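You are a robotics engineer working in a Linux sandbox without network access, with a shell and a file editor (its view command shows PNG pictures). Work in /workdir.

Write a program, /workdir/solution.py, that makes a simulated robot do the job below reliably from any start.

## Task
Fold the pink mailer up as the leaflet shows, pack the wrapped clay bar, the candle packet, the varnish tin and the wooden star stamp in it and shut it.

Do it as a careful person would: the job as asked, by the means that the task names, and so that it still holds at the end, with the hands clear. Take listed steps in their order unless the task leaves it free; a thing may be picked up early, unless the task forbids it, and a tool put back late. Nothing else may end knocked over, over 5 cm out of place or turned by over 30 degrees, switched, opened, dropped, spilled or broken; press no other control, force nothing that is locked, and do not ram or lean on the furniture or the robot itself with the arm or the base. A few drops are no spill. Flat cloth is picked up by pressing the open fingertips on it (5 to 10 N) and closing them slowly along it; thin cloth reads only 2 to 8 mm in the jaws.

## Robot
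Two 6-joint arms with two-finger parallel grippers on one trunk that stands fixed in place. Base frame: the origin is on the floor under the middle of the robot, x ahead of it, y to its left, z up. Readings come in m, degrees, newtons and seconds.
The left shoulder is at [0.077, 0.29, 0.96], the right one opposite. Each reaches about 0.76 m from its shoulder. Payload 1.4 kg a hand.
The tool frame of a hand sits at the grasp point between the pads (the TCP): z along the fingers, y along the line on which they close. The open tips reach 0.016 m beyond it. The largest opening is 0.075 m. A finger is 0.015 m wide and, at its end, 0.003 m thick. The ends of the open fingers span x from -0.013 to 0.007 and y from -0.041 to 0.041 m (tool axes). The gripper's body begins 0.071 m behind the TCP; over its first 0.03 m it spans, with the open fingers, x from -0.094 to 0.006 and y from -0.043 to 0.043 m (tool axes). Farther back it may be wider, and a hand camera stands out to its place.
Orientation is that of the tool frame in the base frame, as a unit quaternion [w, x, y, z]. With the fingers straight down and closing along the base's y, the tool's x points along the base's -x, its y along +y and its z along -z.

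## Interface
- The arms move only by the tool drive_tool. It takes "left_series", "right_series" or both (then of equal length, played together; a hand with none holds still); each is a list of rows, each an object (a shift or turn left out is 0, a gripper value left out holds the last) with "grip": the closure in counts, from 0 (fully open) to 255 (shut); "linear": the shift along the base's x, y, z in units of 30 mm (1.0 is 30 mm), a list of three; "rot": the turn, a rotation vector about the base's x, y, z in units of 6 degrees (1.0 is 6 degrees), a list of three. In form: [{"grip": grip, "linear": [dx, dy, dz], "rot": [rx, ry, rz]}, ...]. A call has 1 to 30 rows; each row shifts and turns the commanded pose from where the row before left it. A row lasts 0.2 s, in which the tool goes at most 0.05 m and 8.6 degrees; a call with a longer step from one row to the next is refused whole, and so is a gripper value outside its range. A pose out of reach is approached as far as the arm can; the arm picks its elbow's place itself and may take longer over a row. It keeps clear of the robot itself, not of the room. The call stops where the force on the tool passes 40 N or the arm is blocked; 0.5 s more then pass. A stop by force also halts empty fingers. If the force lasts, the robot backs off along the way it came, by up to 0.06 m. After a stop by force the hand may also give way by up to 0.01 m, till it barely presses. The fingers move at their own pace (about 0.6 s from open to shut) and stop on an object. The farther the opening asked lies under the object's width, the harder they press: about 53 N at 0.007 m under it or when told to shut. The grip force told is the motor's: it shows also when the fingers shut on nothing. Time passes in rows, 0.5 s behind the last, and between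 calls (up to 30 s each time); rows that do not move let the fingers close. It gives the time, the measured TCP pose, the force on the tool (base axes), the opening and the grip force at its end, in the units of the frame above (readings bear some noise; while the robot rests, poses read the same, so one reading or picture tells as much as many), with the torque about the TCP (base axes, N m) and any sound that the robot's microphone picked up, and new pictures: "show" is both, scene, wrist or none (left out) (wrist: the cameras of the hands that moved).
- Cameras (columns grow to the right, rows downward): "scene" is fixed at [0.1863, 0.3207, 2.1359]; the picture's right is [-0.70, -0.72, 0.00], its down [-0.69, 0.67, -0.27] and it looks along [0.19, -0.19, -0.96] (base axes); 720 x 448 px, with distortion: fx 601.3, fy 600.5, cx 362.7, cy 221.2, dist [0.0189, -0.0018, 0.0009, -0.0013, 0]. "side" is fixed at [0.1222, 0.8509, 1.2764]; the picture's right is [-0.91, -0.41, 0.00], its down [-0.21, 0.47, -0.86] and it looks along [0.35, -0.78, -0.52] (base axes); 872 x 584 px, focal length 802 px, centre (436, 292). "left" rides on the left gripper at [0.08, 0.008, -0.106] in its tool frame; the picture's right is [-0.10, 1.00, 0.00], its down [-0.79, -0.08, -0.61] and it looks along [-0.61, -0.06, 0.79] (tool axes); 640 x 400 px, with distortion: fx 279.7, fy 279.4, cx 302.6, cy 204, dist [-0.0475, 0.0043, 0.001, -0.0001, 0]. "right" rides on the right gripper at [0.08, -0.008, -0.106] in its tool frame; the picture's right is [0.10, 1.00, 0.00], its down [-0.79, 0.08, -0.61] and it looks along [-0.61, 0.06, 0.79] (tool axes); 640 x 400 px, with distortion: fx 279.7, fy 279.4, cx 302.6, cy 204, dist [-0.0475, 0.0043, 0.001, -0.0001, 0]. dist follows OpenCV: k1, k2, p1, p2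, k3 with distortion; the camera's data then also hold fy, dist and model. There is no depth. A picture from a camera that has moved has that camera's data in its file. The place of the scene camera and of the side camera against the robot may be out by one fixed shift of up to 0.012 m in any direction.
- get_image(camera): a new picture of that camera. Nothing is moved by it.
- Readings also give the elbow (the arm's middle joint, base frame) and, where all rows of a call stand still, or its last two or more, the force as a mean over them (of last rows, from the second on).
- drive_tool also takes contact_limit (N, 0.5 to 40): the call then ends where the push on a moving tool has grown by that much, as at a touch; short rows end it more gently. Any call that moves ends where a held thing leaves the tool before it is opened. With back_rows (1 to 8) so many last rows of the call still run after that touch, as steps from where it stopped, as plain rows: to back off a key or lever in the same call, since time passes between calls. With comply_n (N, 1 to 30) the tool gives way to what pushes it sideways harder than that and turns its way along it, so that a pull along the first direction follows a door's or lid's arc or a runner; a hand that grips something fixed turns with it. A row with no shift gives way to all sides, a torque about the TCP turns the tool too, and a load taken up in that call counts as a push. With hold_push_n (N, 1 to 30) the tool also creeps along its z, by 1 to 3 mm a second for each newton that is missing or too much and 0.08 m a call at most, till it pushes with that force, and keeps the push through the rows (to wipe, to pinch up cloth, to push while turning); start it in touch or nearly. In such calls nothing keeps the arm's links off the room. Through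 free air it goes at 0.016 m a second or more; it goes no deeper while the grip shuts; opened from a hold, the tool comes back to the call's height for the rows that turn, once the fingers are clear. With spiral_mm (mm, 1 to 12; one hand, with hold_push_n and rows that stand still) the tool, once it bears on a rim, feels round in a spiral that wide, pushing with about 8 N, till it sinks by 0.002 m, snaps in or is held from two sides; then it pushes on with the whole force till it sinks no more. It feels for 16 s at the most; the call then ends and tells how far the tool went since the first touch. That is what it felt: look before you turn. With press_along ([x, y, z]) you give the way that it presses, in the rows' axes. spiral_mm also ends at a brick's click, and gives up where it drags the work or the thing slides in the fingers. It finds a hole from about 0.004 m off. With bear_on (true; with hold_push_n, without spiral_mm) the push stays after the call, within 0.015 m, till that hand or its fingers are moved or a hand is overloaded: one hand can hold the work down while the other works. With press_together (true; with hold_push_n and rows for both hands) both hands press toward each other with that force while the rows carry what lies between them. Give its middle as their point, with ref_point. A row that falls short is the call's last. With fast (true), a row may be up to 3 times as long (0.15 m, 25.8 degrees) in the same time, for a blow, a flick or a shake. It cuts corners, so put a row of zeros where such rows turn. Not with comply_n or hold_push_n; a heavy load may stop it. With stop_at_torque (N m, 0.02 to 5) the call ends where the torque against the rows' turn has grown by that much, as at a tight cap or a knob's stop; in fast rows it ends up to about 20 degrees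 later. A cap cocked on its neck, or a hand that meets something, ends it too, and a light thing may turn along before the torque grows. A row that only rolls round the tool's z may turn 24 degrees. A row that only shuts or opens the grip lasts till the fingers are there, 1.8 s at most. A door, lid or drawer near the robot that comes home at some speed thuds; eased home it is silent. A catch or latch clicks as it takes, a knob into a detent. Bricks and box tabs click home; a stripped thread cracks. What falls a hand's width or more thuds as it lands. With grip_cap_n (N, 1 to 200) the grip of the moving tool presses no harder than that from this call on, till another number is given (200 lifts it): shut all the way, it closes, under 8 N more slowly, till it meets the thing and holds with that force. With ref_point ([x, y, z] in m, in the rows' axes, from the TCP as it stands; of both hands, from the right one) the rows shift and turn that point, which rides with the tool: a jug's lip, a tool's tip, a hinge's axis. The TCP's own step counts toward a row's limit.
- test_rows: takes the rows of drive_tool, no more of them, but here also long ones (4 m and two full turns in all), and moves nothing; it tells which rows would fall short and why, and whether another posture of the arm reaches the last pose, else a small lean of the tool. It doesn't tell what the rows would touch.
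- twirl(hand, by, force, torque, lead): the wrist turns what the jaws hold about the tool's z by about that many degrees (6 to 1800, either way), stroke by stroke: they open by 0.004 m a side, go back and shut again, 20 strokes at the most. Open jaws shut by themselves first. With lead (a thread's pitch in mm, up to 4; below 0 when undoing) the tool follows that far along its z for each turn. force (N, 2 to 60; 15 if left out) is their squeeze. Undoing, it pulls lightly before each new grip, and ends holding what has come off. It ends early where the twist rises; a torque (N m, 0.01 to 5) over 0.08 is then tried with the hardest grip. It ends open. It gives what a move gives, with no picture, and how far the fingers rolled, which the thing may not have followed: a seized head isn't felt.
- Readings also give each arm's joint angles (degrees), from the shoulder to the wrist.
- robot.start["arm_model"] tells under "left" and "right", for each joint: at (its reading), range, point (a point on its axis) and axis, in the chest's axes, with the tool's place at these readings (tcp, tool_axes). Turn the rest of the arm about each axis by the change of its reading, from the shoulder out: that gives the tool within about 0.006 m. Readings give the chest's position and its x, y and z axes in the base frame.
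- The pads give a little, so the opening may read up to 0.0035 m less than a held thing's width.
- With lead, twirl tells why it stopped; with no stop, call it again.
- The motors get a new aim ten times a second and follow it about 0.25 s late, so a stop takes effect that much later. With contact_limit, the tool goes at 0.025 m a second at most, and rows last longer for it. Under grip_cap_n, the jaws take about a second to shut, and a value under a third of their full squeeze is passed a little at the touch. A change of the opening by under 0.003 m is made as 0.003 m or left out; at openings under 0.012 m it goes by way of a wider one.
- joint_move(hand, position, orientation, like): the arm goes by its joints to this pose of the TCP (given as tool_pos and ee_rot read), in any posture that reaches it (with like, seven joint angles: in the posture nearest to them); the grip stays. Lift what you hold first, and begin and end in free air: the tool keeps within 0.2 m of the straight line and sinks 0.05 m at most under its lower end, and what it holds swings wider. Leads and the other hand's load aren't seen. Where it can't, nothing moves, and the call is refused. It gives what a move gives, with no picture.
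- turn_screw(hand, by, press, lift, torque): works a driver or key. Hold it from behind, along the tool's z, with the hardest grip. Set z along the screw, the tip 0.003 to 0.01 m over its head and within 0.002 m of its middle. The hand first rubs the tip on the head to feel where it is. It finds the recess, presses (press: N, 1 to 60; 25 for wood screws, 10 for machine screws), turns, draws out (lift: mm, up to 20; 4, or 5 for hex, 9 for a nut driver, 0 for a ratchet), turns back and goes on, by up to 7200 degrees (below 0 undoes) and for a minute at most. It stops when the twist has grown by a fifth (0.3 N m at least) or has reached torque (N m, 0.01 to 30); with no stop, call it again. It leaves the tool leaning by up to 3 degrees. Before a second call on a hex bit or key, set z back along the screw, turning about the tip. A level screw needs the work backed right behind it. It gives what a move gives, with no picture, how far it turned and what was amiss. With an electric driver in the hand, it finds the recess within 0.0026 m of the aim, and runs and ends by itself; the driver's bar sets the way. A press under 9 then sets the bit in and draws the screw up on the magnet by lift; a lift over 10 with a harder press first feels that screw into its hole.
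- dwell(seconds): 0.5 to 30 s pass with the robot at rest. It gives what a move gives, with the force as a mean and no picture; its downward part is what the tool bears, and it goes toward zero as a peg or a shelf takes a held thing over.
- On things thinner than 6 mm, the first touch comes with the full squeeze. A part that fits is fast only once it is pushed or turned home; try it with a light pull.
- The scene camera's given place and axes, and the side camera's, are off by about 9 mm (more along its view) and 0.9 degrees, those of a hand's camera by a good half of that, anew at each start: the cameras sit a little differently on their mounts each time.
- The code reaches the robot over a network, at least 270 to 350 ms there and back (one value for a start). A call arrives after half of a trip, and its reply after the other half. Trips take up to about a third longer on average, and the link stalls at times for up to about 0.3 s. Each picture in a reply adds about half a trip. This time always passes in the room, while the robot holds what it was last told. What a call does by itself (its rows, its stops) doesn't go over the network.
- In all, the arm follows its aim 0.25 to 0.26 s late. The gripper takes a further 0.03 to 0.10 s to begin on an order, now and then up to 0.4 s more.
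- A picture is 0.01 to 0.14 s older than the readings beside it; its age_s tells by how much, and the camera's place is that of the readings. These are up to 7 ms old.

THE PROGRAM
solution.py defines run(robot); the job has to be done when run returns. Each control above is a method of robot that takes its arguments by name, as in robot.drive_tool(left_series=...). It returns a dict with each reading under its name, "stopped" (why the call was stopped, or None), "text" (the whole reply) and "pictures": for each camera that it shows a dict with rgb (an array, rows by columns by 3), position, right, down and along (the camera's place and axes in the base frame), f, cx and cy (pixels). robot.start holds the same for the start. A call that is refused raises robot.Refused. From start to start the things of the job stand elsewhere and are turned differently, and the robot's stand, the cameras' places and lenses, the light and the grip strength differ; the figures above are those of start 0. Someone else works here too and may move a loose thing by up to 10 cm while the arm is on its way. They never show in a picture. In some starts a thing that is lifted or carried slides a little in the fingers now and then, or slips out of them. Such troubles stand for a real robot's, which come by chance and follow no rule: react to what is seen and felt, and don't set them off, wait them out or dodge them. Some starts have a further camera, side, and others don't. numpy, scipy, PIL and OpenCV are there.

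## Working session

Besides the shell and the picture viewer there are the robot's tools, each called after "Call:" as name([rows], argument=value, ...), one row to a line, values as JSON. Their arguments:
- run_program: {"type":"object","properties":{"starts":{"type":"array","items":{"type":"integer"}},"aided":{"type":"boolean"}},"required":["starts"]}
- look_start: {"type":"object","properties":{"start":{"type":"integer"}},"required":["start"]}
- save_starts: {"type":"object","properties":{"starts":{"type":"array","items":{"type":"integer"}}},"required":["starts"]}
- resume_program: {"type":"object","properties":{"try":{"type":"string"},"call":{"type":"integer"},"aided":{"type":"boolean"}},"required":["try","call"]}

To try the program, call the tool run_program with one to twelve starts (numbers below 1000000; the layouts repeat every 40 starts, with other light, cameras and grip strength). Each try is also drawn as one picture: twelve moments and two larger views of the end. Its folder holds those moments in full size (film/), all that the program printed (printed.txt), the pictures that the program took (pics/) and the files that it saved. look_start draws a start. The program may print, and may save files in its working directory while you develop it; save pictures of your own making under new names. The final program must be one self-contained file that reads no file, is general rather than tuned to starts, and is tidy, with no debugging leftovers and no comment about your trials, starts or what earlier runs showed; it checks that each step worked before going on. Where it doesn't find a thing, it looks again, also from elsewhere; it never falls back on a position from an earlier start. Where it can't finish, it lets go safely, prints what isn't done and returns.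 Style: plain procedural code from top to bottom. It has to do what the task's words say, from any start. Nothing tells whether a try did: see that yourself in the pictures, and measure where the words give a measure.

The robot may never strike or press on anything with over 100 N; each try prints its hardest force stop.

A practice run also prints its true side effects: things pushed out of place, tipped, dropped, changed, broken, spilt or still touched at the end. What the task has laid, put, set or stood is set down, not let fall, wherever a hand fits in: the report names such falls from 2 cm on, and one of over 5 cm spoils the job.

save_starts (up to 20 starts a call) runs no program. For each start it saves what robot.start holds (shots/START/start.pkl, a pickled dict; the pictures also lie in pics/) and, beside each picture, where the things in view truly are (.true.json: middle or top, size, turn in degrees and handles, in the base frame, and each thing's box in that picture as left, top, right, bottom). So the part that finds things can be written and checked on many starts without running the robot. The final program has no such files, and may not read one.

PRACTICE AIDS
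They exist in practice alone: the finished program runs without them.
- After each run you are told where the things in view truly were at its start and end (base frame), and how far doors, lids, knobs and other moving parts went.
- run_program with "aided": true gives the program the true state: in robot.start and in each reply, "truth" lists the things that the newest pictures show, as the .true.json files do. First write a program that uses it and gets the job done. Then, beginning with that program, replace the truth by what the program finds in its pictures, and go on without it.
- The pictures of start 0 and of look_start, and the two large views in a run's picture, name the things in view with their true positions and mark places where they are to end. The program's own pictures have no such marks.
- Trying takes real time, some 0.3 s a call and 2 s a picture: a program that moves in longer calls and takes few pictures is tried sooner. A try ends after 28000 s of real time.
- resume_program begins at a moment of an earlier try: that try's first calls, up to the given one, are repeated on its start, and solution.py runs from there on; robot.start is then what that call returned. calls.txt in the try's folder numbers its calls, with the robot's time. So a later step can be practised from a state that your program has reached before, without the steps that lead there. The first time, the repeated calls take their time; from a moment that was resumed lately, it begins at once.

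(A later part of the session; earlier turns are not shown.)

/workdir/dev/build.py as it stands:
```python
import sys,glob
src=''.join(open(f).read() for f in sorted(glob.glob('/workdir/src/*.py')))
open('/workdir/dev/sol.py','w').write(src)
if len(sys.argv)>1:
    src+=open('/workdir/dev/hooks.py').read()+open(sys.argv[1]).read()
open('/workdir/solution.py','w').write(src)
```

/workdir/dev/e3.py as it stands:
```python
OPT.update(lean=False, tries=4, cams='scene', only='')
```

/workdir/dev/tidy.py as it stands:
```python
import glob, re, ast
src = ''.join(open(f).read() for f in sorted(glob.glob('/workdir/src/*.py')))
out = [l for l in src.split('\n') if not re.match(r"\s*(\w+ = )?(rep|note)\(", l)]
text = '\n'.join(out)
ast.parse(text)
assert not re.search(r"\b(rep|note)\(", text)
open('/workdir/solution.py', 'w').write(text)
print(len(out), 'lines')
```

View /workdir/tmp/a.png

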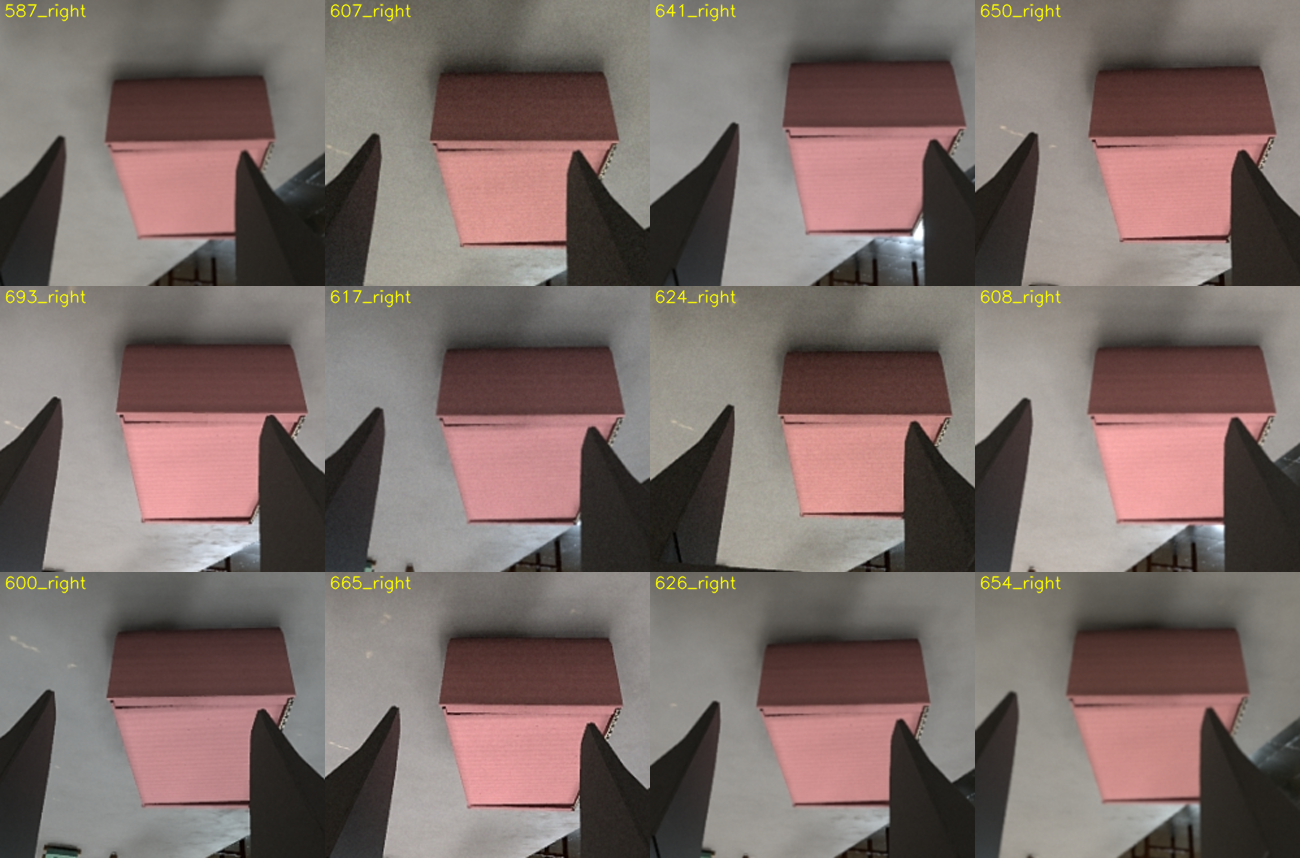

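```bash
cd /workdir; python3 - <<'EOF'
import re
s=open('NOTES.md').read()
print(len(s)); print(s[-2500:])
EOF
head -c 1500 runs/097_start204/calls.txt; echo; grep -n -i "stop\|passed" runs/097_start209/calls.txt | head
```

```text
15779
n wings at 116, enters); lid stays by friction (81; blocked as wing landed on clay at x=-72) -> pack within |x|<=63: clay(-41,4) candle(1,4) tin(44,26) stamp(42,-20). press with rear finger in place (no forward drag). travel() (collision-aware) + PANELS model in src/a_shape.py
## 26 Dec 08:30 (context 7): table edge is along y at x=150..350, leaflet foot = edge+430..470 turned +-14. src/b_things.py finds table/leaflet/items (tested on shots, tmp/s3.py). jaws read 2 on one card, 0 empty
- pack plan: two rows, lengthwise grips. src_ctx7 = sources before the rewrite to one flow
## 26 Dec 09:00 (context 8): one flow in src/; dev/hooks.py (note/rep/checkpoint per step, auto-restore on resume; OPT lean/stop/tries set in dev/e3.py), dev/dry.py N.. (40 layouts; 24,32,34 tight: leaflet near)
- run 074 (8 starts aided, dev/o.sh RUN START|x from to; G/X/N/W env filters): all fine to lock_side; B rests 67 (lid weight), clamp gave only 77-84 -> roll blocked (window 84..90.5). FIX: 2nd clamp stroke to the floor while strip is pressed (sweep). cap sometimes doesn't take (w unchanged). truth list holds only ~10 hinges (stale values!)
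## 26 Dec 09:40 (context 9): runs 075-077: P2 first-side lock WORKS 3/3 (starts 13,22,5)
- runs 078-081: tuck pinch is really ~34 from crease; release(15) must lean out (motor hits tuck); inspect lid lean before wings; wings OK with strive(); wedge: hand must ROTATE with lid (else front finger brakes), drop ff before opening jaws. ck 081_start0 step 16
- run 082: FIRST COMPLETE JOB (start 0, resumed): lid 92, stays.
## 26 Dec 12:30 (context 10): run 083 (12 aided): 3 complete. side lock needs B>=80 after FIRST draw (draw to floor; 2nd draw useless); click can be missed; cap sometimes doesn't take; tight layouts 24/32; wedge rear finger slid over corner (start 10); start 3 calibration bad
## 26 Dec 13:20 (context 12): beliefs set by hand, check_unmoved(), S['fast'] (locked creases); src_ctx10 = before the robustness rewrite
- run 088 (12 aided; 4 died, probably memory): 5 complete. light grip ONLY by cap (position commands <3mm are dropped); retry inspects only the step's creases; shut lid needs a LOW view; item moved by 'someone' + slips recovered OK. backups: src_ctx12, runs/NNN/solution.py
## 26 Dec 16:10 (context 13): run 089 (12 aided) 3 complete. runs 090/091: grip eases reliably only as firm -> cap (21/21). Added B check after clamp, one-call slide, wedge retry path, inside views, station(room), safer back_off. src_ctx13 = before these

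1 0.9 s joint_move
2 1.9 s joint_move
3 4.8 s drive_tool
4 7.7 s drive_tool
5 7.9 s get_image
6 8.7 s get_image
7 12.7 s drive_tool
8 13.7 s drive_tool
9 14.9 s drive_tool
10 17.8 s drive_tool
11 18.8 s drive_tool
12 19.9 s drive_tool
13 22.8 s drive_tool
14 23.8 s drive_tool
15 25.0 s drive_tool
16 26.1 s drive_tool
17 27.3 s drive_tool
18 30.0 s drive_tool
19 31.1 s drive_tool
20 32.2 s drive_tool
21 35.0 s drive_tool
22 36.0 s drive_tool
23 37.2 s drive_tool
24 39.8 s drive_tool
25 40.8 s drive_tool
26 42.0 s drive_tool
27 44.6 s drive_tool
28 45.6 s drive_tool
29 46.8 s drive_tool
30 47.6 s get_image
31 52.5 s drive_tool
32 55.9 s drive_tool
33 56.9 s drive_tool
34 58.1 s drive_tool
35 59.2 s drive_tool
36 62.4 s drive_tool
37 63.4 s drive_tool
38 64.6 s drive_tool
39 68.0 s drive_tool
40 69.0 s drive_tool
41 70.2 s drive_tool
42 71.3 s drive_tool
43 74.3 s drive_tool
44 75.4 s drive_tool
45 76.5 s drive_tool
46 77.7 s drive_tool
47 80.6 s drive_tool
48 81.6 s drive_tool
49 82.8 s drive_tool
50 85.7 s drive_tool
51 86.8 s drive_tool
52 87.9 s drive_tool
53 90.9 s drive_tool
54 91.9 s drive_tool
55 93.0 s drive_tool
56 94.1 s get_image
57 99.1 s drive_tool
58 99.8 s get_image
59 102.9 s drive_tool
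60 103.9 s drive_tool
61 105.1 s drive_tool
62 107.7 s drive_tool
63 110.1 s drive_tool
64 111.1 s drive_tool
65 112.3 s drive_tool
66 114.9 s drive_tool
67 116.1 s get_image
68 119.0 s drive_tool
69 120.0 s drive_tool
70 121.2 s drive_tool
71 122.5 s drive_tool
72 123.7 s drive_
```

View /workdir/runs/097_start204/film.png

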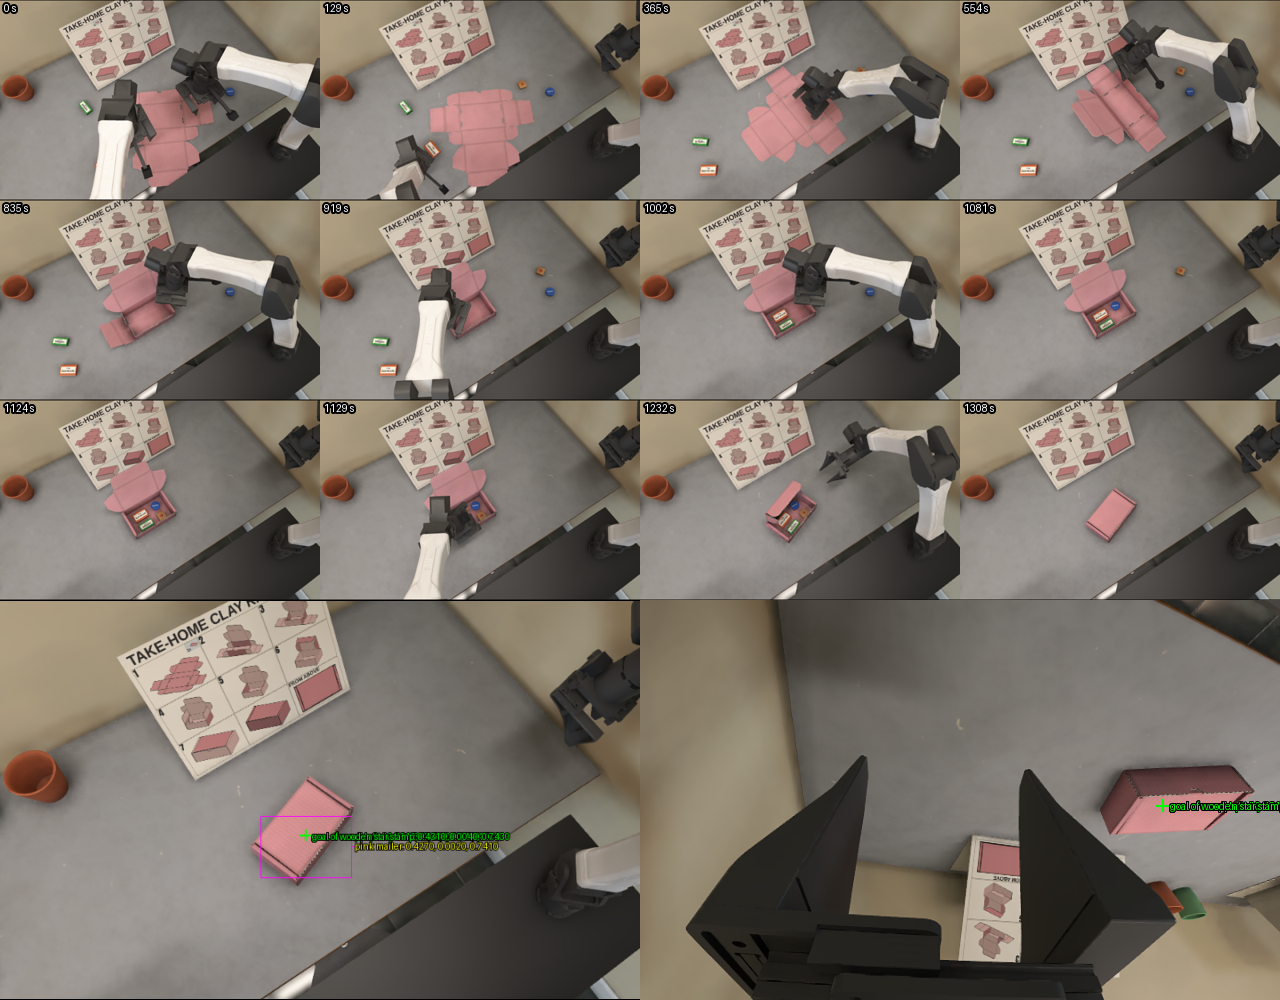

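```bash
cd /workdir
echo "OPT.update(lean=False, tries=7, cams='scene', only='')" > dev/e3.py; python3 dev/build.py dev/e3.py; python3 dev/lint.py
```

```text
shadows state in try_creases
shadows angles in try_creases
unused local None in run
unused local None in call
unused local b in rep
unused local a in rep
unused local None in run
unused local set_up_arms in run
shadows set_up_arms in run
never used: ['_set_up']
keys read, never written: set() written, never read: set()
```

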